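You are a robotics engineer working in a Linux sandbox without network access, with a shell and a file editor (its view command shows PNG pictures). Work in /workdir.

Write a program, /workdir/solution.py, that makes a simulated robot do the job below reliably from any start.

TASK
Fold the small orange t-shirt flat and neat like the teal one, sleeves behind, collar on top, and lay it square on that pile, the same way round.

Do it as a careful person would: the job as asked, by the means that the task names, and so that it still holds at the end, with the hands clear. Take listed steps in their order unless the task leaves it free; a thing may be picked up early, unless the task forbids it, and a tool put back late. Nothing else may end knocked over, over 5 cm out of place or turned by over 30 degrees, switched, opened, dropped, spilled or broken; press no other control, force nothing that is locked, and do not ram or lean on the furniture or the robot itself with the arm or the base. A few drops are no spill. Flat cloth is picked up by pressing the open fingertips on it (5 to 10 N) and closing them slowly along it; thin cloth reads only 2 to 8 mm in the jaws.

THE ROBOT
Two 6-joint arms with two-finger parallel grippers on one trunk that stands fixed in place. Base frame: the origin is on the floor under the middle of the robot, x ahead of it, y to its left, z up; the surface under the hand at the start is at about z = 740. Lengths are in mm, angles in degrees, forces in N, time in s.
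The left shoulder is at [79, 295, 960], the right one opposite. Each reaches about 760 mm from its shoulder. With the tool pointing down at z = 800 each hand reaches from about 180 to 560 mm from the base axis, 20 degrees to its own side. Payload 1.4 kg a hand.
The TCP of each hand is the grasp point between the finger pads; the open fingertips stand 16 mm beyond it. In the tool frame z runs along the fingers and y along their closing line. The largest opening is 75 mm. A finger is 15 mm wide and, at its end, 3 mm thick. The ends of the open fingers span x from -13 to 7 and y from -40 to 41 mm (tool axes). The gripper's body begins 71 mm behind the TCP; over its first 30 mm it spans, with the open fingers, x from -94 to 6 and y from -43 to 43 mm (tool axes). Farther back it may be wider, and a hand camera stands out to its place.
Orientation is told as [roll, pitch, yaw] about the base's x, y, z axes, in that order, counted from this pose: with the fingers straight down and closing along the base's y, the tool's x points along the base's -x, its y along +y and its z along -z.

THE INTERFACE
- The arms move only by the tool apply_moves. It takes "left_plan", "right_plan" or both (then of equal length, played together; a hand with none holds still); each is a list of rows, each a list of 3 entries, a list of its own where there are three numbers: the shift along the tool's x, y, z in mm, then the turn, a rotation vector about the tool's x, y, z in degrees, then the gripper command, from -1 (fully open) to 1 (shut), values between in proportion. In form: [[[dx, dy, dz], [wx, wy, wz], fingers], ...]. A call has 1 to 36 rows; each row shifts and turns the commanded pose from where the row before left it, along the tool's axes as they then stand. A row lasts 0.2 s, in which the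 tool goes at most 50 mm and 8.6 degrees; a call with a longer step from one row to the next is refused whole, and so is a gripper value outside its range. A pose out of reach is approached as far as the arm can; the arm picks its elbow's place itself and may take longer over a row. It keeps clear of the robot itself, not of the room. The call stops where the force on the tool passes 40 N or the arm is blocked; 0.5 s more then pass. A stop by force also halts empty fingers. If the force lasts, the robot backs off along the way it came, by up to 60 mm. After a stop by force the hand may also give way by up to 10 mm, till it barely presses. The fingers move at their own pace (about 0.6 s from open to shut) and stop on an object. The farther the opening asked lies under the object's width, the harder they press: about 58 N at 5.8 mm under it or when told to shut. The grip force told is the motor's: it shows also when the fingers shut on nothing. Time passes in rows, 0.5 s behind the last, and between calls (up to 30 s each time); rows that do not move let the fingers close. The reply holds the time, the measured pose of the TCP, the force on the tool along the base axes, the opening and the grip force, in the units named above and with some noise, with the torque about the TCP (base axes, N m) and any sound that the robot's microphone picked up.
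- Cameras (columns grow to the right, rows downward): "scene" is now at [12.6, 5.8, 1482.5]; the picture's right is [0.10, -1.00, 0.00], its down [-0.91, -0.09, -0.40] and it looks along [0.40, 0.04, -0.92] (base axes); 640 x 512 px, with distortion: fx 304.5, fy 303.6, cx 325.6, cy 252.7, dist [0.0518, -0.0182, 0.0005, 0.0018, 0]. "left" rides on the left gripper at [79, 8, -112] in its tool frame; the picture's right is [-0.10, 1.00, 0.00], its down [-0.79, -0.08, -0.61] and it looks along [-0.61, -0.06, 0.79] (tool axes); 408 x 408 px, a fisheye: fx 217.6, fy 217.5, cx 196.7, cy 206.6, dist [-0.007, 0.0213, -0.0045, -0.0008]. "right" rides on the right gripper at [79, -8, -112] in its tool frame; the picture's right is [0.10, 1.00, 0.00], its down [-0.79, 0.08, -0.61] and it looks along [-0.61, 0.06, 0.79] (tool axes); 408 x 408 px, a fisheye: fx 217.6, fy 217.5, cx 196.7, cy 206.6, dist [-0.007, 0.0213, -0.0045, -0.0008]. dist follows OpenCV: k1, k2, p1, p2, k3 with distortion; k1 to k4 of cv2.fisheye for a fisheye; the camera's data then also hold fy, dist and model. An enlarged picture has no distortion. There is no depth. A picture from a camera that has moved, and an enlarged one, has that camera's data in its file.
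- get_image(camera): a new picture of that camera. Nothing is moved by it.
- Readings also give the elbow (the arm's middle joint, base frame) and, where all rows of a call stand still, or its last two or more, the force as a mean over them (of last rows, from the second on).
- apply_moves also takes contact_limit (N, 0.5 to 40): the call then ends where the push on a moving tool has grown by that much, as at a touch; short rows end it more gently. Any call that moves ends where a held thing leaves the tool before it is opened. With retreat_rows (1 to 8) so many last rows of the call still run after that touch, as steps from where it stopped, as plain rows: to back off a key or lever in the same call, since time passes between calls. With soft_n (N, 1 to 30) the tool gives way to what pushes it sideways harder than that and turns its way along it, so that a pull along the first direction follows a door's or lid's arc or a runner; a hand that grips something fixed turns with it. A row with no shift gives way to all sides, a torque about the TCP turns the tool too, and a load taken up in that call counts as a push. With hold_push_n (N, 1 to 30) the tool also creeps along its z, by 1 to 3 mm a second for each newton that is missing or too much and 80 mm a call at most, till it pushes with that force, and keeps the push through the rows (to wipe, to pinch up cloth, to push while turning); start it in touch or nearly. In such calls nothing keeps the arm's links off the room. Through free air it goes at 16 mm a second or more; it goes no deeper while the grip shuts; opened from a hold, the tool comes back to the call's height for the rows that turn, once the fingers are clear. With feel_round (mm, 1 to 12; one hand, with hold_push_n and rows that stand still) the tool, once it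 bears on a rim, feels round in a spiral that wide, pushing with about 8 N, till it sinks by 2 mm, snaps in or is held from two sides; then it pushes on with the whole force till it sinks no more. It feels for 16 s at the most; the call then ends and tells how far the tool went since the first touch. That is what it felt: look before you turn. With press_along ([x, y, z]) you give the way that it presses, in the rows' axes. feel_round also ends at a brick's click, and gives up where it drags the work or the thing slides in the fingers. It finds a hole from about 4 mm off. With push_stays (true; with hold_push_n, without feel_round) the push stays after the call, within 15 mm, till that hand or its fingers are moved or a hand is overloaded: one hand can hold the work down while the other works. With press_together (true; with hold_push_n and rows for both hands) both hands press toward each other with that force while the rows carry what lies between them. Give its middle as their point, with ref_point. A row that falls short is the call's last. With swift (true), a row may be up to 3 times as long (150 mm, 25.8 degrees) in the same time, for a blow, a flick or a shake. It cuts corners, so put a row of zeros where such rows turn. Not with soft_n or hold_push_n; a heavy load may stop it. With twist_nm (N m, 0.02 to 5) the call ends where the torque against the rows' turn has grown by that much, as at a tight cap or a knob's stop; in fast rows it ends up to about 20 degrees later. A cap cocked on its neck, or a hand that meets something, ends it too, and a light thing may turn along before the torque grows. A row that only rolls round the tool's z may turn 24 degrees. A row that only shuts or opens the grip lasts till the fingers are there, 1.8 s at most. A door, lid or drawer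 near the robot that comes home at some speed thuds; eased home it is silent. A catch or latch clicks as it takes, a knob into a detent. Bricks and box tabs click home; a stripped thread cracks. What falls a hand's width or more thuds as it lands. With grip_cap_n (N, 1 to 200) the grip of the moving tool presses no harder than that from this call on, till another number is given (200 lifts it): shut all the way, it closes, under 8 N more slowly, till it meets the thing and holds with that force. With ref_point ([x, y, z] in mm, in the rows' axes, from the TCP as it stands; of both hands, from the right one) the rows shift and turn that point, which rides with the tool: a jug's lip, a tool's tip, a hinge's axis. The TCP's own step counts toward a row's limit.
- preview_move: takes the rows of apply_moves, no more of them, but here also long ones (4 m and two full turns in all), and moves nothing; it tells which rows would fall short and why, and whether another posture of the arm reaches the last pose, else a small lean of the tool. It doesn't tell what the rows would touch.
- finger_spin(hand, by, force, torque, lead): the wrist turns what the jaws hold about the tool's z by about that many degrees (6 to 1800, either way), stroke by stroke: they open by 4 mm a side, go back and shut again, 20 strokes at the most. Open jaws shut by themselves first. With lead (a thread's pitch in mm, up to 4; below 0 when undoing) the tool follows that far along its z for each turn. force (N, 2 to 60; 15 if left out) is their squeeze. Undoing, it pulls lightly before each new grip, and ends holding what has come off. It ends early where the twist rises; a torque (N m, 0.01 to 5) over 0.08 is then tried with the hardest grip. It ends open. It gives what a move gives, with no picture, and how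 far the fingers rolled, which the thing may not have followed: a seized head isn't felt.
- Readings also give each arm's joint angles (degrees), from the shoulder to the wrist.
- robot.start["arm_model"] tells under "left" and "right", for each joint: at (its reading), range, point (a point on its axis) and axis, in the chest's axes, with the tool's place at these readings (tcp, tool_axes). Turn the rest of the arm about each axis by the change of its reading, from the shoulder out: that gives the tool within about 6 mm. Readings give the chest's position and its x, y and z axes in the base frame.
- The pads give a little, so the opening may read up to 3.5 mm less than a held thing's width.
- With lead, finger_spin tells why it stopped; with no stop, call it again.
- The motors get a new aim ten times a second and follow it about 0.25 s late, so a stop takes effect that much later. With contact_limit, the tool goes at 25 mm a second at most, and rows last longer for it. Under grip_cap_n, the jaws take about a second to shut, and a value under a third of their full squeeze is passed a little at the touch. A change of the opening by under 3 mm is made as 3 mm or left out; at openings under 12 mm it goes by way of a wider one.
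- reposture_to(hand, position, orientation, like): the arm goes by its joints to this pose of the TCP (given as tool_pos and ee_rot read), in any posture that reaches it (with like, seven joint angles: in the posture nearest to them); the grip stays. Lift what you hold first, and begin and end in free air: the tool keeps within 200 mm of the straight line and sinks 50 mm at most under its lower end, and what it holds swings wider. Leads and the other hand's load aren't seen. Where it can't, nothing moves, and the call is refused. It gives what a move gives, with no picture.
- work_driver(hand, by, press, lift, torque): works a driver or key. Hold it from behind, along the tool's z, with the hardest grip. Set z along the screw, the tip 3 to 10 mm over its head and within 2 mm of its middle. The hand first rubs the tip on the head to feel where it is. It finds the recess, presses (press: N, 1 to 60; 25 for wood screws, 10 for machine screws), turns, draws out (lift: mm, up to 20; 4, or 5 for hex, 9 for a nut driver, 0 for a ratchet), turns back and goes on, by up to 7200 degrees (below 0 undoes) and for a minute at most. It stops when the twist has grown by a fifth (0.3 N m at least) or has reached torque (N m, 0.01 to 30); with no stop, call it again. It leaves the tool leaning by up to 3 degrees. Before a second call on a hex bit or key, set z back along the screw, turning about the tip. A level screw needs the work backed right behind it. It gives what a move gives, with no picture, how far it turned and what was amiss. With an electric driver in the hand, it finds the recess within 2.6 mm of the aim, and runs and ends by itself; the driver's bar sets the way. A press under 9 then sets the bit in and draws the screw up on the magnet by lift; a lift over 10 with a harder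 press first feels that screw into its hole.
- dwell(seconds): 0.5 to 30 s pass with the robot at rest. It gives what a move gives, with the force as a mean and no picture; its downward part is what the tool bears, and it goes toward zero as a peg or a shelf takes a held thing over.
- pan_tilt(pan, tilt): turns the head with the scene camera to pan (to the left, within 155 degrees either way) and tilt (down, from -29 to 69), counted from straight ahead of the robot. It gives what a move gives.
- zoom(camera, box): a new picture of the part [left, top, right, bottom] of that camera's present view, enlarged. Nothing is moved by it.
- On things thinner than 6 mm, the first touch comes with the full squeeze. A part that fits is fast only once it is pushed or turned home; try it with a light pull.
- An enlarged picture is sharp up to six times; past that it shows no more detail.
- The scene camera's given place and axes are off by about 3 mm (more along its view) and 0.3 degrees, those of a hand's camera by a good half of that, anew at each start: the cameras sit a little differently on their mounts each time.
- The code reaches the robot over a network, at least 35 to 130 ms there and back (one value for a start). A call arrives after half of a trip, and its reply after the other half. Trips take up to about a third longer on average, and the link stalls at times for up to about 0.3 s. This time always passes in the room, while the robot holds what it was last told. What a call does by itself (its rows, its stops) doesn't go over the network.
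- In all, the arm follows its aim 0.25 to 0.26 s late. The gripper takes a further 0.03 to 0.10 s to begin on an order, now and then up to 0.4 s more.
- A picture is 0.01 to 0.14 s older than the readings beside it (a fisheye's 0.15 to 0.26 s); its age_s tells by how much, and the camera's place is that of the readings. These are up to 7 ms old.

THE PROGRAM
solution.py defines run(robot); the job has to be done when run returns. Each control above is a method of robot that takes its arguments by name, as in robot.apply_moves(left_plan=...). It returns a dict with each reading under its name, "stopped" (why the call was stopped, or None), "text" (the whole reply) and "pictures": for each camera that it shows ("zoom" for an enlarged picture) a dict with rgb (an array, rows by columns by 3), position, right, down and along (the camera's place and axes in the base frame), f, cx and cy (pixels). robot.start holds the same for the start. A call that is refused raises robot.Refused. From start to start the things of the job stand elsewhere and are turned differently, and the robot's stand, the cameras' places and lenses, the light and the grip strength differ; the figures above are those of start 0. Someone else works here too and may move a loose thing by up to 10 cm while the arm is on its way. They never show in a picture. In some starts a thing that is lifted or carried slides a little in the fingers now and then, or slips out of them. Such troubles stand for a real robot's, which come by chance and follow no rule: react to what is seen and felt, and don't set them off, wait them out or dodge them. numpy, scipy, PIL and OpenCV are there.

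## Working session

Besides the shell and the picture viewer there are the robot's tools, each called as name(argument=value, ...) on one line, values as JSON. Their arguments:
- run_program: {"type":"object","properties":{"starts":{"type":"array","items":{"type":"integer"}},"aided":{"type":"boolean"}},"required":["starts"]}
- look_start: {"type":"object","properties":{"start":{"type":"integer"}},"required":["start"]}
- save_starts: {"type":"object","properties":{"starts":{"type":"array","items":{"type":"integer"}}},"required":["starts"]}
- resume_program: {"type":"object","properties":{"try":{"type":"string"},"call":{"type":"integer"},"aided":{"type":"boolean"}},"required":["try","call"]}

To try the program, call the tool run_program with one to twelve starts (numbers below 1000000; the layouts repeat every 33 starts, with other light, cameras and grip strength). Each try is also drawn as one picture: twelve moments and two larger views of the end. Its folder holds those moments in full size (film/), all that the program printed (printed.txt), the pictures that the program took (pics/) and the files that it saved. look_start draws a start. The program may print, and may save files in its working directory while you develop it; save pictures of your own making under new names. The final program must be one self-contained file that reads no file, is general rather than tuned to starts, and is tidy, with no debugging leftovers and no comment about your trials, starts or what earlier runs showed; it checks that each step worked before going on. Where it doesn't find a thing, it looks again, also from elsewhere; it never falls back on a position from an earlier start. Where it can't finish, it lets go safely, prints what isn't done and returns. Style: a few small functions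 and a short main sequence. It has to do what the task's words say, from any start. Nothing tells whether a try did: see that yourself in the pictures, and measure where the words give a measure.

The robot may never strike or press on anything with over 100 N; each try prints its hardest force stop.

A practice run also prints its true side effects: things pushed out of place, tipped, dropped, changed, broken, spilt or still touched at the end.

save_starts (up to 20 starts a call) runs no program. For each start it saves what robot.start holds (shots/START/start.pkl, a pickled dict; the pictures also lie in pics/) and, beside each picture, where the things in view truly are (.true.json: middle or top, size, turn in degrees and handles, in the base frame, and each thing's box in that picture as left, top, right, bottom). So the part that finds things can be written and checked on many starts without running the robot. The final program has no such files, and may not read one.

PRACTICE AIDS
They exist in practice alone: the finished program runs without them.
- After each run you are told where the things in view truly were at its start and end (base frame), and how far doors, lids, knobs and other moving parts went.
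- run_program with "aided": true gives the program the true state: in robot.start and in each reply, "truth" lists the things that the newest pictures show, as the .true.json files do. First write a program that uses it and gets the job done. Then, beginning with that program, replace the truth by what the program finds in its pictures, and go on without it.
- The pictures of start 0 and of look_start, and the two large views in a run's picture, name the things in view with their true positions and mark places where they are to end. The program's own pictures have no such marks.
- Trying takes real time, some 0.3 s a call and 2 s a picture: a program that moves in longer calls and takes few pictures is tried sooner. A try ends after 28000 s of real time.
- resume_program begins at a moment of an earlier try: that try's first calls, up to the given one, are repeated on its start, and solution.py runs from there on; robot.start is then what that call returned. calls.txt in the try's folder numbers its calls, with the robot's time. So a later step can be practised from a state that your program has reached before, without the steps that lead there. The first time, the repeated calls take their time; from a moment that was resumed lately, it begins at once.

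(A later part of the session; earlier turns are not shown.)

```bash
cd /workdir && ls && ls dev runs && cat dev/core.py
```

```text
__pycache__
dev
pics
runs
shots
solution.py
start0
dev:
a.png
core.py
dbg.py
e1.py
e2.py
e3.py
e4.py
keys.py
lib0.py
lib1.py
lib2.py
log.py
m1.py
mk.sh
mont.py
ov.py
ov0.png
ov1.png
ov2.png
steps.py
t1.py
tv.png
tv.py
util.py
var.py

runs:
002_start1
004_start0
005_start1
005_start16
005_start7
006_start0
006_start1
006_start19
006_start23
006_start4
006_start7
007_start1
007_start16
007_start18
007_start19
007_start2
007_start22
007_start23
007_start4
import cv2
import numpy as np
from scipy.spatial import cKDTree
from scipy.spatial.transform import Rotation

HANDS = ("left", "right")
SHOULDER = {"left": np.array([60.0, 300.0, 960.0]), "right": np.array([60.0, -300.0, 960.0])}
TABLE = 740.0
UP = np.array([0.0, 0.0, 1.0])
DOWN = np.diag([-1.0, 1.0, -1.0])
TIP = 16.0
PILE_HEIGHT = 42.0

# Half of the shirt's outline: (distance from the hem, distance from the middle line).
PATTERN = [(0, 166), (263, 166), (247, 204), (337, 259), (400, 165), (440, 67), (450, 54), (439, 30), (435, 0)]
LENGTH = 450.0


class Trouble(Exception):
    """A step did not work and cannot be mended."""


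# ---------------------------------------------------------------- geometry

def unit(deg):
    return np.array([np.cos(np.radians(deg)), np.sin(np.radians(deg)), 0.0])


def heading(vec):
    return np.degrees(np.arctan2(vec[1], vec[0]))


def wrap(deg):
    return (deg + 180) % 360 - 180


def turn(axis, deg):
    return Rotation.from_rotvec(np.asarray(axis, float) * np.radians(deg)).as_matrix()


def tool(yaw, pitch=0.0, roll=0.0):
    """Tool axes; pitch points the fingers along the heading yaw, roll to the left of it."""
    return turn(UP, yaw) @ turn([1, 0, 0], roll) @ turn([0, 1, 0], -pitch) @ DOWN


class Frame:
    """Axes on the table: s runs toward a garment's collar, v to the left of that."""

    def __init__(self, origin, angle):
        self.origin, self.angle = np.array([origin[0], origin[1], TABLE]), angle
        self.s, self.v = unit(angle), unit(angle + 90)

    def at(self, s, v, z=0.0):
        return self.origin + s * self.s + v * self.v + z * UP

    def local(self, points):
        d = np.asarray(points)[..., :2] - self.origin[:2]
        return np.stack([d @ self.s[:2], d @ self.v[:2]], -1)


def joints(hand, tip, axes):
    """Stretch (mm) of the arm and its joint angles for a fingertip pose."""
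    x, z = axes[:, 0], axes[:, 2]
    wrist = tip - 182.4 * z - 43.7 * x - SHOULDER[hand]
    out, side = unit(heading(wrist)), unit(heading(wrist) + 90)
    pitch = np.arctan2(z @ out, -z[2])
    r, h = wrist @ out - 20 - 74 * np.sin(pitch), wrist[2] + 74 * np.cos(pitch)
    bend = np.arccos(np.clip((r * r + h * h - 264.0 ** 2 - 252.3 ** 2) / (2 * 264.0 * 252.3), -1, 1))
    upper = np.arctan2(r, h) - np.arctan2(252.3 * np.sin(bend), 264.0 + 252.3 * np.cos(bend))
    elbow = bend + np.radians(13.8)
    rest = -out * np.cos(pitch) - UP * np.sin(pitch)
    spin = np.arctan2(np.cross(x, rest) @ z, rest @ x)
    return np.hypot(r, h), np.degrees([upper, elbow, np.pi - pitch - upper - elbow, np.arcsin(z @ side), spin])


def margin(hand, tip, axes):
    """How far a pose lies inside the arm's limits; negative when it is out of reach."""
    stretch, q = joints(hand, tip, axes)
    return min((512 - stretch) / 2, *(np.array([118, 172, 88, 88, 118]) - np.abs(q)))


def lean(hand, tip, axes, about=None):
    """The axes, leaned outward as little as is needed to reach the point."""
    side = unit(heading(tip - SHOULDER[hand]) - 90)
    about = side if about is None else about * np.sign(about @ side)
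    options = [turn(about, a) @ axes for a in range(0, 61, 2)]
    return next((o for o in options if margin(hand, tip, o) > 4), None) if any(
        margin(hand, tip, o) > 4 for o in options) else max(options, key=lambda o: margin(hand, tip, o))


# ---------------------------------------------------------------- seeing

def project(pic, points):
    d = np.asarray(points, float) - pic["position"]
    depth = np.maximum(d @ pic["along"], 1.0)
    x, y = d @ pic["right"] / depth, d @ pic["down"] / depth
    k = pic.get("dist")
    if pic.get("model") == "fisheye":
        r = np.hypot(x, y) + 1e-9
        t = np.arctan(r)
        scale = t * (1 + k[0] * t ** 2 + k[1] * t ** 4 + k[2] * t ** 6 + k[3] * t ** 8) / r
        x, y = x * scale, y * scale
    elif k is not None:
        r2 = np.minimum(x * x + y * y, 3.0)
        scale = 1 + k[0] * r2 + k[1] * r2 ** 2 + k[4] * r2 ** 3
        x, y = (x * scale + 2 * k[2] * x * y + k[3] * (r2 + 2 * x * x),
                y * scale + k[2] * (r2 + 2 * y * y) + 2 * k[3] * x * y)
    return np.stack([pic["f"] * x + pic["cx"], pic.get("fy", pic["f"]) * y + pic["cy"]], -1)


def top_view(pic, centre, half, height, step=1.0):
    """The picture as seen from above on a level plane; rows run along x, columns along y."""
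    offsets = np.arange(-half, half + step / 2, step)
    x, y = np.meshgrid(centre[0] + offsets, centre[1] + offsets, indexing="ij")
    uv = project(pic, np.dstack([x, y, np.full_like(x, TABLE + height)])).astype(np.float32)
    return cv2.remap(cv2.GaussianBlur(pic["rgb"], (0, 0), 0.7), uv[..., 0], uv[..., 1], cv2.INTER_LINEAR)


def colour_mask(rgb, colour):
    r, g, b = np.moveaxis(rgb.astype(np.float32), -1, 0)
    if colour == "orange":
        return ((r - g) > 0.18 * (r + g) + 3) & ((r - b) > 0.3 * (r + b))
    return ((g - r) > 0.12 * (r + g) + 3) & (b > 0.7 * g)


def outline(pic, colour, centre, half, height, step=1.0):
    """Outline (base x, y) of the largest patch of that colour, or None."""
    mask = colour_mask(top_view(pic, centre, half, height, step), colour).astype(np.uint8)
    mask = cv2.morphologyEx(mask, cv2.MORPH_OPEN, np.ones((3, 3), np.uint8))
    mask = cv2.morphologyEx(mask, cv2.MORPH_CLOSE, np.ones((5, 5), np.uint8))
    found = max(cv2.findContours(mask, cv2.RETR_EXTERNAL, cv2.CHAIN_APPROX_NONE)[0], key=cv2.contourArea, default=None)
    if found is None or cv2.contourArea(found) * step ** 2 < 3000:
        return None
    return found[:, 0, ::-1] * step - half + np.asarray(centre[:2], float)


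def pattern(v_low=-300.0, v_high=300.0, s_low=0.0):
    """Points along the outline that the shirt has when it is folded at these lines."""
    half = np.array([(0, 0)] + PATTERN, float)
    corners = np.vstack([half, half[-2::-1] * [1, -1]])
    mask = np.zeros((480, 600), np.uint8)
    cv2.fillPoly(mask, [np.int32(corners[:, ::-1] + [300, 10])], 1)
    mask[:, :int(300 + v_low)] = mask[:, int(301 + v_high):] = mask[:int(10 + s_low)] = 0
    return cv2.findContours(mask, cv2.RETR_EXTERNAL, cv2.CHAIN_APPROX_NONE)[0][0][:, 0, ::-1] - [10.0, 300.0]


def fit(model, points, angles):
    """The frame that lays the model outline best on the points, and the mean gap left."""
    tree, points, results = cKDTree(model), points[::3], []
    for angle in angles:
        frame = Frame(points.mean(0) - turn(UP, angle)[:2, :2] @ model.mean(0), angle)
        for _ in range(40):
            gap, nearest = tree.query(frame.local(points))
            weight = 1 / (1 + (gap / 8) ** 2)
            a, b = (p - np.average(p, 0, weight) for p in (model[nearest], points))
            angle = np.degrees(np.arctan2(weight @ (a[:, 0] * b[:, 1] - a[:, 1] * b[:, 0]), weight @ (a * b).sum(1)))
            frame = Frame(np.average(points - model[nearest] @ turn(UP, angle)[:2, :2].T, 0, weight), angle)
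        results.append((frame, gap.mean()))
    return min(results, key=lambda r: r[1])


def edge(local, axis, sign, low, high):
    """Offset and slope of the outline's outermost side along that axis, between low and high on the other."""
    other = local[:, 1 - axis]
    spots = [x for x in np.arange(low, high + 1, 6.0) if np.any(np.abs(other - x) < 3)]
    if len(spots) < 4:
        raise Trouble("an edge of the cloth is not where it should be")
    reach = [sign * np.max(sign * local[np.abs(other - x) < 3, axis]) for x in spots]
    return np.poly1d(np.polyfit(spots, reach, 1))


# ---------------------------------------------------------------- moving

class Arms:
    """Moves the fingertips through absolute poses and keeps track of what was commanded."""

    PARK = {"left": (np.array([270.0, 440.0, 980.0]), tool(25)), "right": (np.array([130.0, -600.0, 980.0]), tool(-70))}

    def __init__(self, robot):
        self.robot, self.reply = robot, robot.start
        self.aim = {h: self.pose(h) for h in HANDS}
        self.opening = {h: self.width(h) if self.width(h) > 30 or self.reply[h + "_gripper_force"] < 5 else 0.0 for h in HANDS}
        self.scene = None

    def pose(self, hand):
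        axes = Rotation.from_euler("xyz", self.reply[hand + "_ee_rot"], degrees=True).as_matrix() @ DOWN
        return np.array(self.reply[hand + "_tool_pos"]) + TIP * axes[:, 2], axes

    def width(self, hand):
        return self.reply[hand + "_grip_width"]

    def rows(self, hand, count, tip, axes, opening=None):
        start, now = self.aim[hand]
        spin = Rotation.from_matrix(now.T @ axes).as_rotvec() / count
        self.opening[hand] = self.opening[hand] if opening is None else opening
        grip, rows = float(np.clip(1 - self.opening[hand] / 37.5, -1, 1)), []
        for _ in range(count):
            then = now @ Rotation.from_rotvec(spin).as_matrix()
            shift = (tip - start) / count - TIP * (then[:, 2] - now[:, 2])
            rows.append([(now.T @ shift).tolist(), np.degrees(spin).tolist(), grip])
            now = then
        self.aim[hand] = (np.array(tip, float), axes)
        return rows

    def move(self, paths, step=45.0, **options):
        """paths: for each hand a list of (fingertip, axes[, opening]). False if the move was stopped."""
        plans = {h: [] for h in paths}
        for goals in zip(*paths.values()):
            count = 1
            for hand, (tip, axes, *_) in zip(paths, goals):
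                swing = np.degrees(Rotation.from_matrix(self.aim[hand][1].T @ axes).magnitude())
                count = max(count, int(np.ceil(max(np.linalg.norm(tip - self.aim[hand][0]) / step, swing / 8.4))))
            for hand, goal in zip(paths, goals):
                plans[hand] += self.rows(hand, count, *goal)
        for i in range(0, max(map(len, plans.values())), 36):
            self.reply = self.robot.apply_moves(**{h + "_plan": p[i:i + 36] for h, p in plans.items()}, **options)
            if self.reply["stopped"]:
                self.aim.update({h: self.pose(h) for h in paths})
                return False
        return True

    def shift(self, shifts, step=45.0, **options):
        return self.move({h: [(self.aim[h][0] + d, self.aim[h][1])] for h, d in shifts.items()}, step, **options)

    def grip(self, hands, opening):
        """Opens or shuts the jaws and waits for them."""
        self.move({h: [(*self.aim[h], opening)] * 3 for h in hands}, grip_cap_n=30)

    def press(self, hands, firm=1.0):
        """Lowers the fingertips onto the work till the soft joints have given way by a set amount."""
        self.shift({h: UP * (TABLE - 2 - self.aim[h][0][2]) for h in hands}, step=12)
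        for _ in range(2):
            give = {h: firm * (6 + np.linalg.norm((self.aim[h][0] - SHOULDER[h])[:2]) / 40) for h in hands}
            more = {h: give[h] - (self.pose(h)[0][2] - self.aim[h][0][2]) for h in hands}
            if max(more.values()) < 3:
                break
            self.shift({h: -UP * max(more[h], 0) for h in hands}, step=12)

    def rise(self, hands, height=100.0):
        goals = {h: np.append(self.aim[h][0][:2], TABLE + height) for h in hands}
        self.move({h: [(p, lean(h, p, self.aim[h][1]))] for h, p in goals.items()}, step=30)

    def park(self, hands=HANDS):
        self.move({h: [self.PARK[h]] for h in hands})

    def picture(self, camera):
        return self.robot.get_image(camera=camera)["pictures"][camera]

    def close_up(self, centre, half):
        self.scene = self.scene or self.picture("scene")
        uv = project(self.scene, [[centre[0] + i, centre[1] + j, TABLE] for i in (-half, half) for j in (-half, half)])
        box = np.clip([uv.min(0), uv.max(0)], 0, np.array(self.scene["rgb"].shape[1::-1]) - 1)
        return self.robot.zoom(camera="scene", box=[int(x) for x in box.ravel()])["pictures"]["zoom"]


def find(arms, colour, height):
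    """Outline of the garment of that colour: a look at the whole table, then a close one."""
    for pan in (None, 20, -35, -5):
        if pan is not None:
            arms.robot.pan_tilt(pan=pan, tilt=62)
        arms.scene = arms.picture("scene")
        rough = outline(arms.scene, colour, (500, -100), 750, height, step=4.0)
        if rough is not None:
            centre, half = (rough.max(0) + rough.min(0)) / 2, np.ceil(np.ptp(rough, axis=0).max() / 2 + 30)
            fine = outline(arms.close_up(centre, half), colour, centre, half, height)
            if fine is not None:
                return fine
    raise Trouble(f"the {colour} shirt is not in view")


def hand_offset(arms, hand, points, spot, height):
    """How far the outline near the spot lies from where the hand's own camera sees it, or None."""
    half, reach = 45, 30
    view = top_view(arms.picture(hand), spot, half, height)
    cloth = colour_mask(view, "orange")
    level = view.astype(np.float32).mean(2)
    bare = ~cloth & (level > 0.55 * np.percentile(level[~cloth], 90)) if not cloth.all() else ~cloth
    seen = cloth.astype(np.float32) - bare
    expected = -np.ones((2 * (half + reach) + 1,) * 2, np.float32)
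    cv2.fillPoly(expected, [np.int32(np.round(points - spot[:2] + half + reach))[:, ::-1]], 1)
    score = cv2.matchTemplate(expected, seen, cv2.TM_CCORR) / max(np.abs(seen).sum(), 1)
    offsets = reach - np.indices(score.shape)
    best = np.unravel_index(np.argmax(score - 2e-5 * (offsets ** 2).sum(0)), score.shape)
    if score[best] < 0.8 or min(cloth.mean(), bare.mean()) < 0.04:
        return None
    return np.append(offsets[:, best[0], best[1]], 0.0)
```

```bash
cd /workdir && for f in steps.py dbg.py keys.py var.py mk.sh mont.py util.py; do echo "=== $f"; cat dev/$f; done
```

```text
=== steps.py

# ---------------------------------------------------------------- handling the cloth

def slide(arms, frame, goal, spots):
    """Presses both closed hands on the cloth and slides it from one frame to the other."""
    swing = wrap(goal.angle - frame.angle)
    middle = np.mean(list(spots.values()), 0)
    start, end = frame.at(*middle), goal.at(*middle)
    shares = np.linspace(0, 1, int(max(abs(swing) / 7, np.linalg.norm(end - start) / 25)) + 2)
    paths = {}
    for hand, spot in spots.items():
        tips = [start + t * (end - start) + turn(UP, swing * t) @ (frame.at(*spot) - start) for t in shares]
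        yaw = heading(tips[len(tips) // 2] - SHOULDER[hand]) - swing / 2
        paths[hand] = [(p, lean(hand, p, tool(yaw + swing * t))) for p, t in zip(tips, shares)]
    arms.move({h: [(p[0][0] + z * UP, lean(h, p[0][0] + z * UP, p[0][1]), 0) for z in (100, 25)] for h, p in paths.items()})
    arms.press(HANDS, firm=0.7)
    arms.move({h: [(np.append(p[:2], arms.aim[h][0][2]), axes) for p, axes in path[1:]] for h, path in paths.items()})
    arms.rise(HANDS)
    arms.park()


def pinch(arms, poses, points, opening, height):
    """Pinches up the cloth at the poses; gives each hand's aiming offset, or None if it holds nothing."""
    arms.move({h: [(p + z * UP, lean(h, p + z * UP, axes) if z > 50 else axes, opening) for z in (100, height + 16)]
               for h, (p, axes) in poses.items()})
    offsets = {h: hand_offset(arms, h, points, p, height) for h, (p, _) in poses.items()}
    print("offsets", offsets)
    if any(o is None for o in offsets.values()):
        return None
    arms.shift({h: (p + offsets[h] - arms.pose(h)[0]) * [1, 1, 0] for h, (p, _) in poses.items()})
    arms.press(poses)
    DBG("pressed", cams=poses)
    arms.grip(poses, 0)
    DBG("shut")
    if min(arms.width(h) for h in poses) < 1.0:
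        arms.grip(poses, opening)
        return None
    return offsets


def arc(start, end, rise, count=12):
    """Points on a flattened half circle from start to end."""
    return [start + (end - start) * (1 - np.cos(t)) / 2 + UP * (rise * np.sin(t) + 8 * (t < 2))
            for t in np.linspace(0, np.pi, count + 1)[1:]]


def fold_side(arms, frame, points, side, line):
    """Folds one side with its sleeve over at the line (v as a function of s), a hand at each end."""
    opening = CFG["opening"]
    inset = CFG["inset"] + opening / 2
    local = frame.local(points)
    seam = side * edge(local, 1, side, 15, 90)(14)
    hem = edge(local, 0, -1, *sorted((side * 110, side * 155)))(side * 150)
    cuff = local[np.argmax(side * local[:, 1])]
    spots = {"right": (hem + 14, seam - inset), "left": (cuff[0] - 6, side * cuff[1] - inset - 9)}
    poses, paths = {}, {}
    for hand, (s, v) in spots.items():
        fold = side * line(s)
        start, end = frame.at(s, side * v), frame.at(s, side * (2 * (fold + CFG["slack"]) - v + opening / 2), 16)
        tips = arc(start, end, 0.7 * (v - opening / 2 - fold))
        axes = max((tool(frame.angle + a) for a in (0, 180)), key=lambda o: min(margin(hand, p, o) for p in [start] + tips))
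        poses[hand], paths[hand] = (start, axes), [(p, axes) for p in tips]
    offsets = pinch(arms, poses, points, opening, 4)
    if offsets is not None:
        arms.move({h: [(p + offsets[h], lean(h, p + offsets[h], axes)) for p, axes in path] for h, path in paths.items()})
        DBG("over", cams=HANDS)
        arms.grip(HANDS, 30)
    arms.rise(HANDS)
    arms.park()
    return offsets is not None


def fold_hem(arms, frame, points, line):
    """Folds the hem half over onto the collar half at s = line."""
    opening = CFG["hem_opening"]
    local = frame.local(points)
    hem = edge(local, 0, -1, -70, 70)
    poses, paths = {}, {}
    for hand, side in (("left", -1), ("right", 1)):
        v = edge(local, 1, side, 12, 70)(20) - side * (CFG["inset"] + opening / 2)
        s = hem(v) + 14
        start, end = frame.at(s, v), frame.at(2 * line - s - CFG["hook"], v, 24)
        tips = arc(start, end, 0.6 * (line - s), 20)
        axes = tool(frame.angle + (180 if hand == "left" else 0), 30)
        poses[hand] = (start, lean(hand, start, axes, axes[:, 1]))
        paths[hand] = [(p, lean(hand, p, axes, axes[:, 1])) for p in tips]
    offsets = pinch(arms, poses, points, opening, 7)
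    if offsets is not None:
        paths = {h: [(p + offsets[h], axes) for p, axes in path] for h, path in paths.items()}
        arms.move({h: p[:10] for h, p in paths.items()})
        DBG("half", zoom=frame.at(225, 0))
        arms.move({h: p[10:] for h, p in paths.items()})
        DBG("over", cams=HANDS)
        arms.grip(HANDS, 30)
    arms.rise(HANDS)
    arms.park()
    return offsets is not None


def report(frame, points, tag):
    local = frame.local(points)
    print(tag, "frame", frame.origin[:2].round(), round(frame.angle, 1), "v+", edge(local, 1, 1, 250, 400)([250, 400]).round() if local[:, 0].min() > 100 else edge(local, 1, 1, 20, 240)([20, 240]).round(),
          "v-", edge(local, 1, -1, 250, 400)([250, 400]).round() if local[:, 0].min() > 100 else edge(local, 1, -1, 20, 240)([20, 240]).round(), "ext", local.min(0).round(), local.max(0).round())


def run(robot):
    arms = Arms(robot)
    SETUP(arms)
    robot.pan_tilt(pan=-5, tilt=62)
    arms.park()
    pile = find(arms, "teal", 36)
    points = find(arms, "orange", 3)
    frame, gap = fit(pattern(), points, range(0, 360, 30)); print("gap", gap); report(frame, points, "start")
    y_hem = max(-190, pile[:, 1].max() + 50)
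    goal = Frame((470, y_hem), 90)
    for _ in range(2):
        swing = wrap(goal.angle - frame.angle)
        d = 120 * unit(90 - swing / 2 - frame.angle)[:2]
        slide(arms, frame, Frame(goal.origin, goal.angle + 0.06 * swing), {"left": (260, 0) + d, "right": (260, 0) - d})
        points = find(arms, "orange", 3)
        frame, gap = fit(pattern(), points, [goal.angle]); print("gap", gap); report(frame, points, "turned")
        if abs(wrap(frame.angle - 90)) < 7 and np.linalg.norm(frame.at(225, 0) - goal.at(225, 0)) < 35:
            break
    half = CFG["half"]
    fold_side(arms, frame, points, 1, lambda s: half)
    points = find(arms, "orange", 4)
    frame, gap = fit(pattern(v_high=half), points, [90]); report(frame, points, "near")
    slide(arms, frame, Frame((325, y_hem), 90), {"left": (330, -115), "right": (70, -95)})
    points = find(arms, "orange", 4)
    frame, gap = fit(pattern(v_high=half), points, [90]); report(frame, points, "slid")
    near = edge(frame.local(points), 1, 1, 20, 400)
    fold_side(arms, frame, points, -1, near - 2 * half)
    points = find(arms, "orange", 7)
    frame, gap = fit(pattern(-half, half), points, [90]); report(frame, points, "strip")
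    fold_hem(arms, frame, points, CFG["line"])
    points = find(arms, "orange", 14)
    frame, gap = fit(pattern(-half, half, CFG["line"]), points, [90]); report(frame, points, "pack")
=== dbg.py

# ---- development hooks
import time, builtins
_log = open("log.txt", "w")
def print(*a, **k):
    builtins.print(*a, file=_log, flush=True, **k)
_T0 = time.time()
_A = []
CFG = dict(opening=22, inset=4, slack=5, half=91, hem_opening=26, hook=10, line=216)
def SETUP(arms):
    _A.append(arms)
    if arms.robot.start["t"] == 0:
        CFG.update(VAR.get(layout(arms.robot), {}))
    print(CFG)
def DBG(tag, cams=(), zoom=None, half=280):
    A = _A[0]; r = A.reply
    s = "%s t=%.0f/%.0f" % (tag, r["t"], time.time() - _T0)
    for h in HANDS:
        p, R = A.pose(h)
        if np.linalg.norm(p - A.PARK[h][0]) < 30: continue
        s += " | %s %s e%s F%s w%s" % (h[0], np.round(p).astype(int), np.round(p - A.aim[h][0]).astype(int), np.round(r[h + "_wrist_force"]).astype(int), r[h + "_grip_width"])
    print(s)
    for h in cams: A.picture(h)
    if zoom is not None: A.close_up(zoom, half)
_move = Arms.move
def _checked(self, paths, *a, **k):
    for h, path in paths.items():
        m = [margin(h, g[0], g[1]) for g in path]
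        if min(m) < 0:
            g = path[int(np.argmin(m))]
            print("  !! margin", h, np.round(g[0]), np.round(joints(h, *g[:2])[0]), np.round(joints(h, *g[:2])[1]))
    ok = _move(self, paths, *a, **k)
    if not ok: print("  stopped:", self.reply["stopped"][:120])
    else:
        for h in paths:
            e = self.pose(h)[0] - self.aim[h][0]
            if np.linalg.norm(e) > 25: print("  !! off", h, np.round(self.aim[h][0]), np.round(e))
    return ok
Arms.move = _checked
=== keys.py
KEYS = {0: [377, 212, 952, 268, -53, 993], 1: [357, 170, 953, 309, -127, 974], 2: [360, 166, 953, 307, -127, 1010], 3: [308, 125, 953, 342, -197, 953], 4: [294, 161, 999, 320, -92, 954], 5: [270, 48, 953, 314, -237, 952], 6: [302, 256, 1011, 272, -26, 952], 7: [308, 127, 953, 319, -98, 953], 8: [355, 172, 953, 263, -72, 994], 9: [322, 230, 1004, 271, -30, 953], 10: [266, 65, 1007, 318, -233, 1025], 11: [264, 73, 1001, 330, -215, 997], 12: [269, 53, 993, 328, -218, 953], 13: [310, 129, 987, 355, -172, 953], 14: [323, 82, 954, 294, -159, 982], 15: [298, 151, 1016, 318, -93, 953], 16: [319, 235, 952, 268, -53, 1003], 17: [264, 74, 988, 348, -186, 953], 18: [326, 307, 1000, 272, -10, 953], 19: [299, 145, 1017, 310, -123, 981], 20: [326, 223, 952, 318, -102, 953], 21: [330, 220, 953, 317, -101, 953], 22: [330, 214, 952, 266, -58, 953], 23: [325, 223, 952, 269, -40, 953], 24: [272, 36, 997, 295, -155, 1005], 25: [315, 105, 953, 318, -234, 1028], 26: [361, 244, 952, 267, -54, 954], 27: [308, 126, 986, 319, -98, 953], 28: [352, 183, 953, 319, -99, 953], 29: [325, 221, 985, 269, -49, 953], 30: [339, 197, 952, 309, -122, 954], 31: [280, 181, 1024, 326, -76, 953], 32: [271, 42, 954, 329, -217, 953]}
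def layout(robot):
    v = np.array(list(robot.start["left_tool_pos"]) + list(robot.start["right_tool_pos"]))
    return min(KEYS, key=lambda k: np.abs(v - KEYS[k]).sum())
=== var.py
VAR = {0: {}, 1: dict(opening=18, hem_opening=20), 7: dict(opening=26, hem_opening=34), 9: dict(inset=2), 15: {}, 17: dict(inset=6)}
=== mk.sh
cd /workdir; cat dev/core.py dev/steps.py dev/keys.py dev/var.py dev/dbg.py $@ > solution.py; python3 -m py_compile solution.py; date
=== mont.py
# usage: mont.py out cols size run:pattern ...   (zoom pictures raw; hand pictures cropped)
from util import *
import fnmatch
out,cols,size=sys.argv[1],int(sys.argv[2]),int(sys.argv[3])
tiles=[]
for a in sys.argv[4:]:
    run,_,pat=a.partition(':')
    d=sorted(glob.glob(f'/workdir/runs/{run}*'))[0] if not os.path.isdir(f'/workdir/runs/{run}') else f'/workdir/runs/{run}'
    for f in sorted(glob.glob(d+'/pics/*.png')):
        n=os.path.basename(f)[:-4]
        if n.startswith('000'): continue
        if not any(fnmatch.fnmatch(n,'*'+p+'*') for p in (pat or '*').split(',')): continue
        im=cv2.imread(f)
        if 'left' in n or 'right' in n: im=im[90:290,75:325]
        im=cv2.resize(im,(size,size*4//5),interpolation=cv2.INTER_AREA if im.shape[1]>size else cv2.INTER_CUBIC)
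        cv2.putText(im,os.path.basename(d).split('start')[-1]+' '+n,(3,14),0,0.45,(255,255,255),1,cv2.LINE_AA)
        tiles.append(im)
while len(tiles)%cols: tiles.append(np.zeros_like(tiles[0]))
cv2.imwrite(f'/workdir/dev/{out}.png',np.vstack([np.hstack(tiles[i:i+cols]) for i in range(0,len(tiles),cols)]))
=== util.py
import sys,json,glob,os; sys.path.insert(0,'/workdir/dev')
import numpy as np, cv2
def load(path):
    path=path[:-4] if path.endswith('.png') else path
    p=json.load(open(path+'.json'))
    p={k:(np.array(v) if isinstance(v,list) else v) for k,v in p.items()}
    p['rgb']=cv2.imread(path+'.png')[:,:,::-1].copy()
    return p
```

run_program(starts=[0,1,7,9,15,17], aided=true)

```text
start 0: the program ran to its end; ended at 86 s after 63 calls; force stops 0; side effects: none; picture: runs/008_start0/film.png
truly, at the start (base frame, mm): small orange t-shirt middle [445.0, 68.0, 742.0], its own corners (two of the hem, then the upper outer ends) [[697.0, 201.0, 742.0], [652.0, -129.0, 742.0], [297.0, -167.0, 743.0], [366.0, 333.0, 743.0]], the middle of its top edge [244.0, 95.0, 742.0], 100% lying open; folded teal t-shirt middle [449.0, -390.0, 771.0], turned 114.0 degrees; folded yellow t-shirt middle [436.0, -386.0, 750.0], turned 112.0 degrees
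truly, at the end (base frame, mm): small orange t-shirt middle [422.0, 38.0, 744.0], its own corners (two of the hem, then the upper outer ends) [[568.0, -191.0, 742.0], [266.0, -176.0, 742.0], [212.0, 146.0, 741.0], [639.0, 161.0, 742.0]], the middle of its top edge [421.0, 232.0, 744.0], 89% lying open; folded teal t-shirt middle [449.0, -390.0, 771.0], turned 114.0 degrees; folded yellow t-shirt middle [436.0, -386.0, 750.0], turned 112.0 degrees

start 1: the program ran to its end; ended at 87 s after 62 calls; force stops 0; side effects: none; picture: runs/008_start1/film.png
truly, at the start (base frame, mm): small orange t-shirt middle [435.0, 23.0, 742.0], its own corners (two of the hem, then the upper outer ends) [[648.0, 213.0, 742.0], [683.0, -118.0, 742.0], [347.0, -240.0, 743.0], [294.0, 262.0, 743.0]], the middle of its top edge [233.0, 2.0, 742.0], 100% lying open; folded teal t-shirt middle [364.0, -412.0, 771.0], turned 97.0 degrees; folded yellow t-shirt middle [351.0, -410.0, 750.0], turned 94.0 degrees
truly, at the end (base frame, mm): small orange t-shirt middle [410.0, 44.0, 744.0], its own corners (two of the hem, then the upper outer ends) [[564.0, -185.0, 742.0], [256.0, -183.0, 743.0], [191.0, 165.0, 741.0], [630.0, 166.0, 742.0]], the middle of its top edge [436.0, 230.0, 742.0], 92% lying open; folded teal t-shirt middle [364.0, -412.0, 771.0], turned 97.0 degrees; folded yellow t-shirt middle [351.0, -410.0, 750.0], turned 94.0 degrees

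start 7: the program ran to its end; ended at 93 s after 62 calls; force stops 0; side effects: none; picture: runs/008_start7/film.png
truly, at the start (base frame, mm): small orange t-shirt middle [429.0, -1.0, 742.0], its own corners (two of the hem, then the upper outer ends) [[668.0, 155.0, 742.0], [652.0, -178.0, 742.0], [302.0, -247.0, 743.0], [326.0, 257.0, 743.0]], the middle of its top edge [226.0, 9.0, 742.0], 100% lying open; folded teal t-shirt middle [415.0, -405.0, 771.0], turned 100.0 degrees; folded yellow t-shirt middle [402.0, -406.0, 750.0], turned 98.0 degrees
truly, at the end (base frame, mm): small orange t-shirt middle [406.0, 45.0, 744.0], its own corners (two of the hem, then the upper outer ends) [[550.0, -187.0, 742.0], [253.0, -177.0, 744.0], [192.0, 167.0, 741.0], [623.0, 164.0, 742.0]], the middle of its top edge [440.0, 237.0, 742.0], 90% lying open; folded teal t-shirt middle [415.0, -405.0, 771.0], turned 100.0 degrees; folded yellow t-shirt middle [402.0, -406.0, 750.0], turned 98.0 degrees

start 9: the program ran to its end; ended at 87 s after 65 calls; force stops 0; side effects: none; picture: runs/008_start9/film.png
truly, at the start (base frame, mm): small orange t-shirt middle [456.0, 116.0, 742.0], its own corners (two of the hem, then the upper outer ends) [[723.0, 218.0, 742.0], [637.0, -104.0, 742.0], [280.0, -98.0, 743.0], [410.0, 390.0, 743.0]], the middle of its top edge [260.0, 169.0, 742.0], 100% lying open; folded teal t-shirt middle [367.0, -294.0, 771.0], turned 84.0 degrees; folded yellow t-shirt middle [357.0, -279.0, 750.0], turned 81.0 degrees
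truly, at the end (base frame, mm): small orange t-shirt middle [418.0, 95.0, 744.0], its own corners (two of the hem, then the upper outer ends) [[569.0, -133.0, 742.0], [259.0, -125.0, 742.0], [208.0, 219.0, 742.0], [632.0, 217.0, 741.0]], the middle of its top edge [440.0, 289.0, 751.0], 90% lying open; folded teal t-shirt middle [367.0, -294.0, 771.0], turned 84.0 degrees

start 15: the program ran to its end; ended at 85 s after 63 calls; force stops 0; side effects: none; picture: runs/008_start15/film.png
truly, at the start (base frame, mm): small orange t-shirt middle [520.0, 131.0, 742.0], its own corners (two of the hem, then the upper outer ends) [[713.0, 341.0, 742.0], [781.0, 15.0, 742.0], [459.0, -140.0, 743.0], [356.0, 355.0, 743.0]], the middle of its top edge [321.0, 90.0, 742.0], 100% lying open; folded teal t-shirt middle [552.0, -340.0, 771.0], turned 101.0 degrees; folded yellow t-shirt middle [539.0, -341.0, 750.0], turned 99.0 degrees
truly, at the end (base frame, mm): small orange t-shirt middle [409.0, 50.0, 742.0], its own corners (two of the hem, then the upper outer ends) [[567.0, -176.0, 742.0], [266.0, -183.0, 743.0], [218.0, 159.0, 688.0], [636.0, 173.0, 742.0]], the middle of its top edge [416.0, 249.0, 742.0], 93% lying open

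start 17: the program ran to its end; ended at 101 s after 74 calls; force stops 0; side effects: none; picture: runs/008_start17/film.png
truly, at the start (base frame, mm): small orange t-shirt middle [404.0, -49.0, 742.0], its own corners (two of the hem, then the upper outer ends) [[613.0, 145.0, 742.0], [654.0, -186.0, 742.0], [321.0, -313.0, 743.0], [259.0, 187.0, 743.0]], the middle of its top edge [203.0, -74.0, 742.0], 100% lying open; folded teal t-shirt middle [371.0, -511.0, 771.0], turned 79.0 degrees; folded yellow t-shirt middle [363.0, -497.0, 750.0], turned 76.0 degrees
truly, at the end (base frame, mm): small orange t-shirt middle [412.0, 44.0, 744.0], its own corners (two of the hem, then the upper outer ends) [[537.0, -188.0, 742.0], [249.0, -161.0, 742.0], [212.0, 165.0, 741.0], [627.0, 157.0, 742.0]], the middle of its top edge [434.0, 239.0, 748.0], 85% lying open; folded teal t-shirt middle [371.0, -511.0, 771.0], turned 79.0 degrees; folded yellow t-shirt middle [363.0, -497.0, 750.0], turned 76.0 degrees
```

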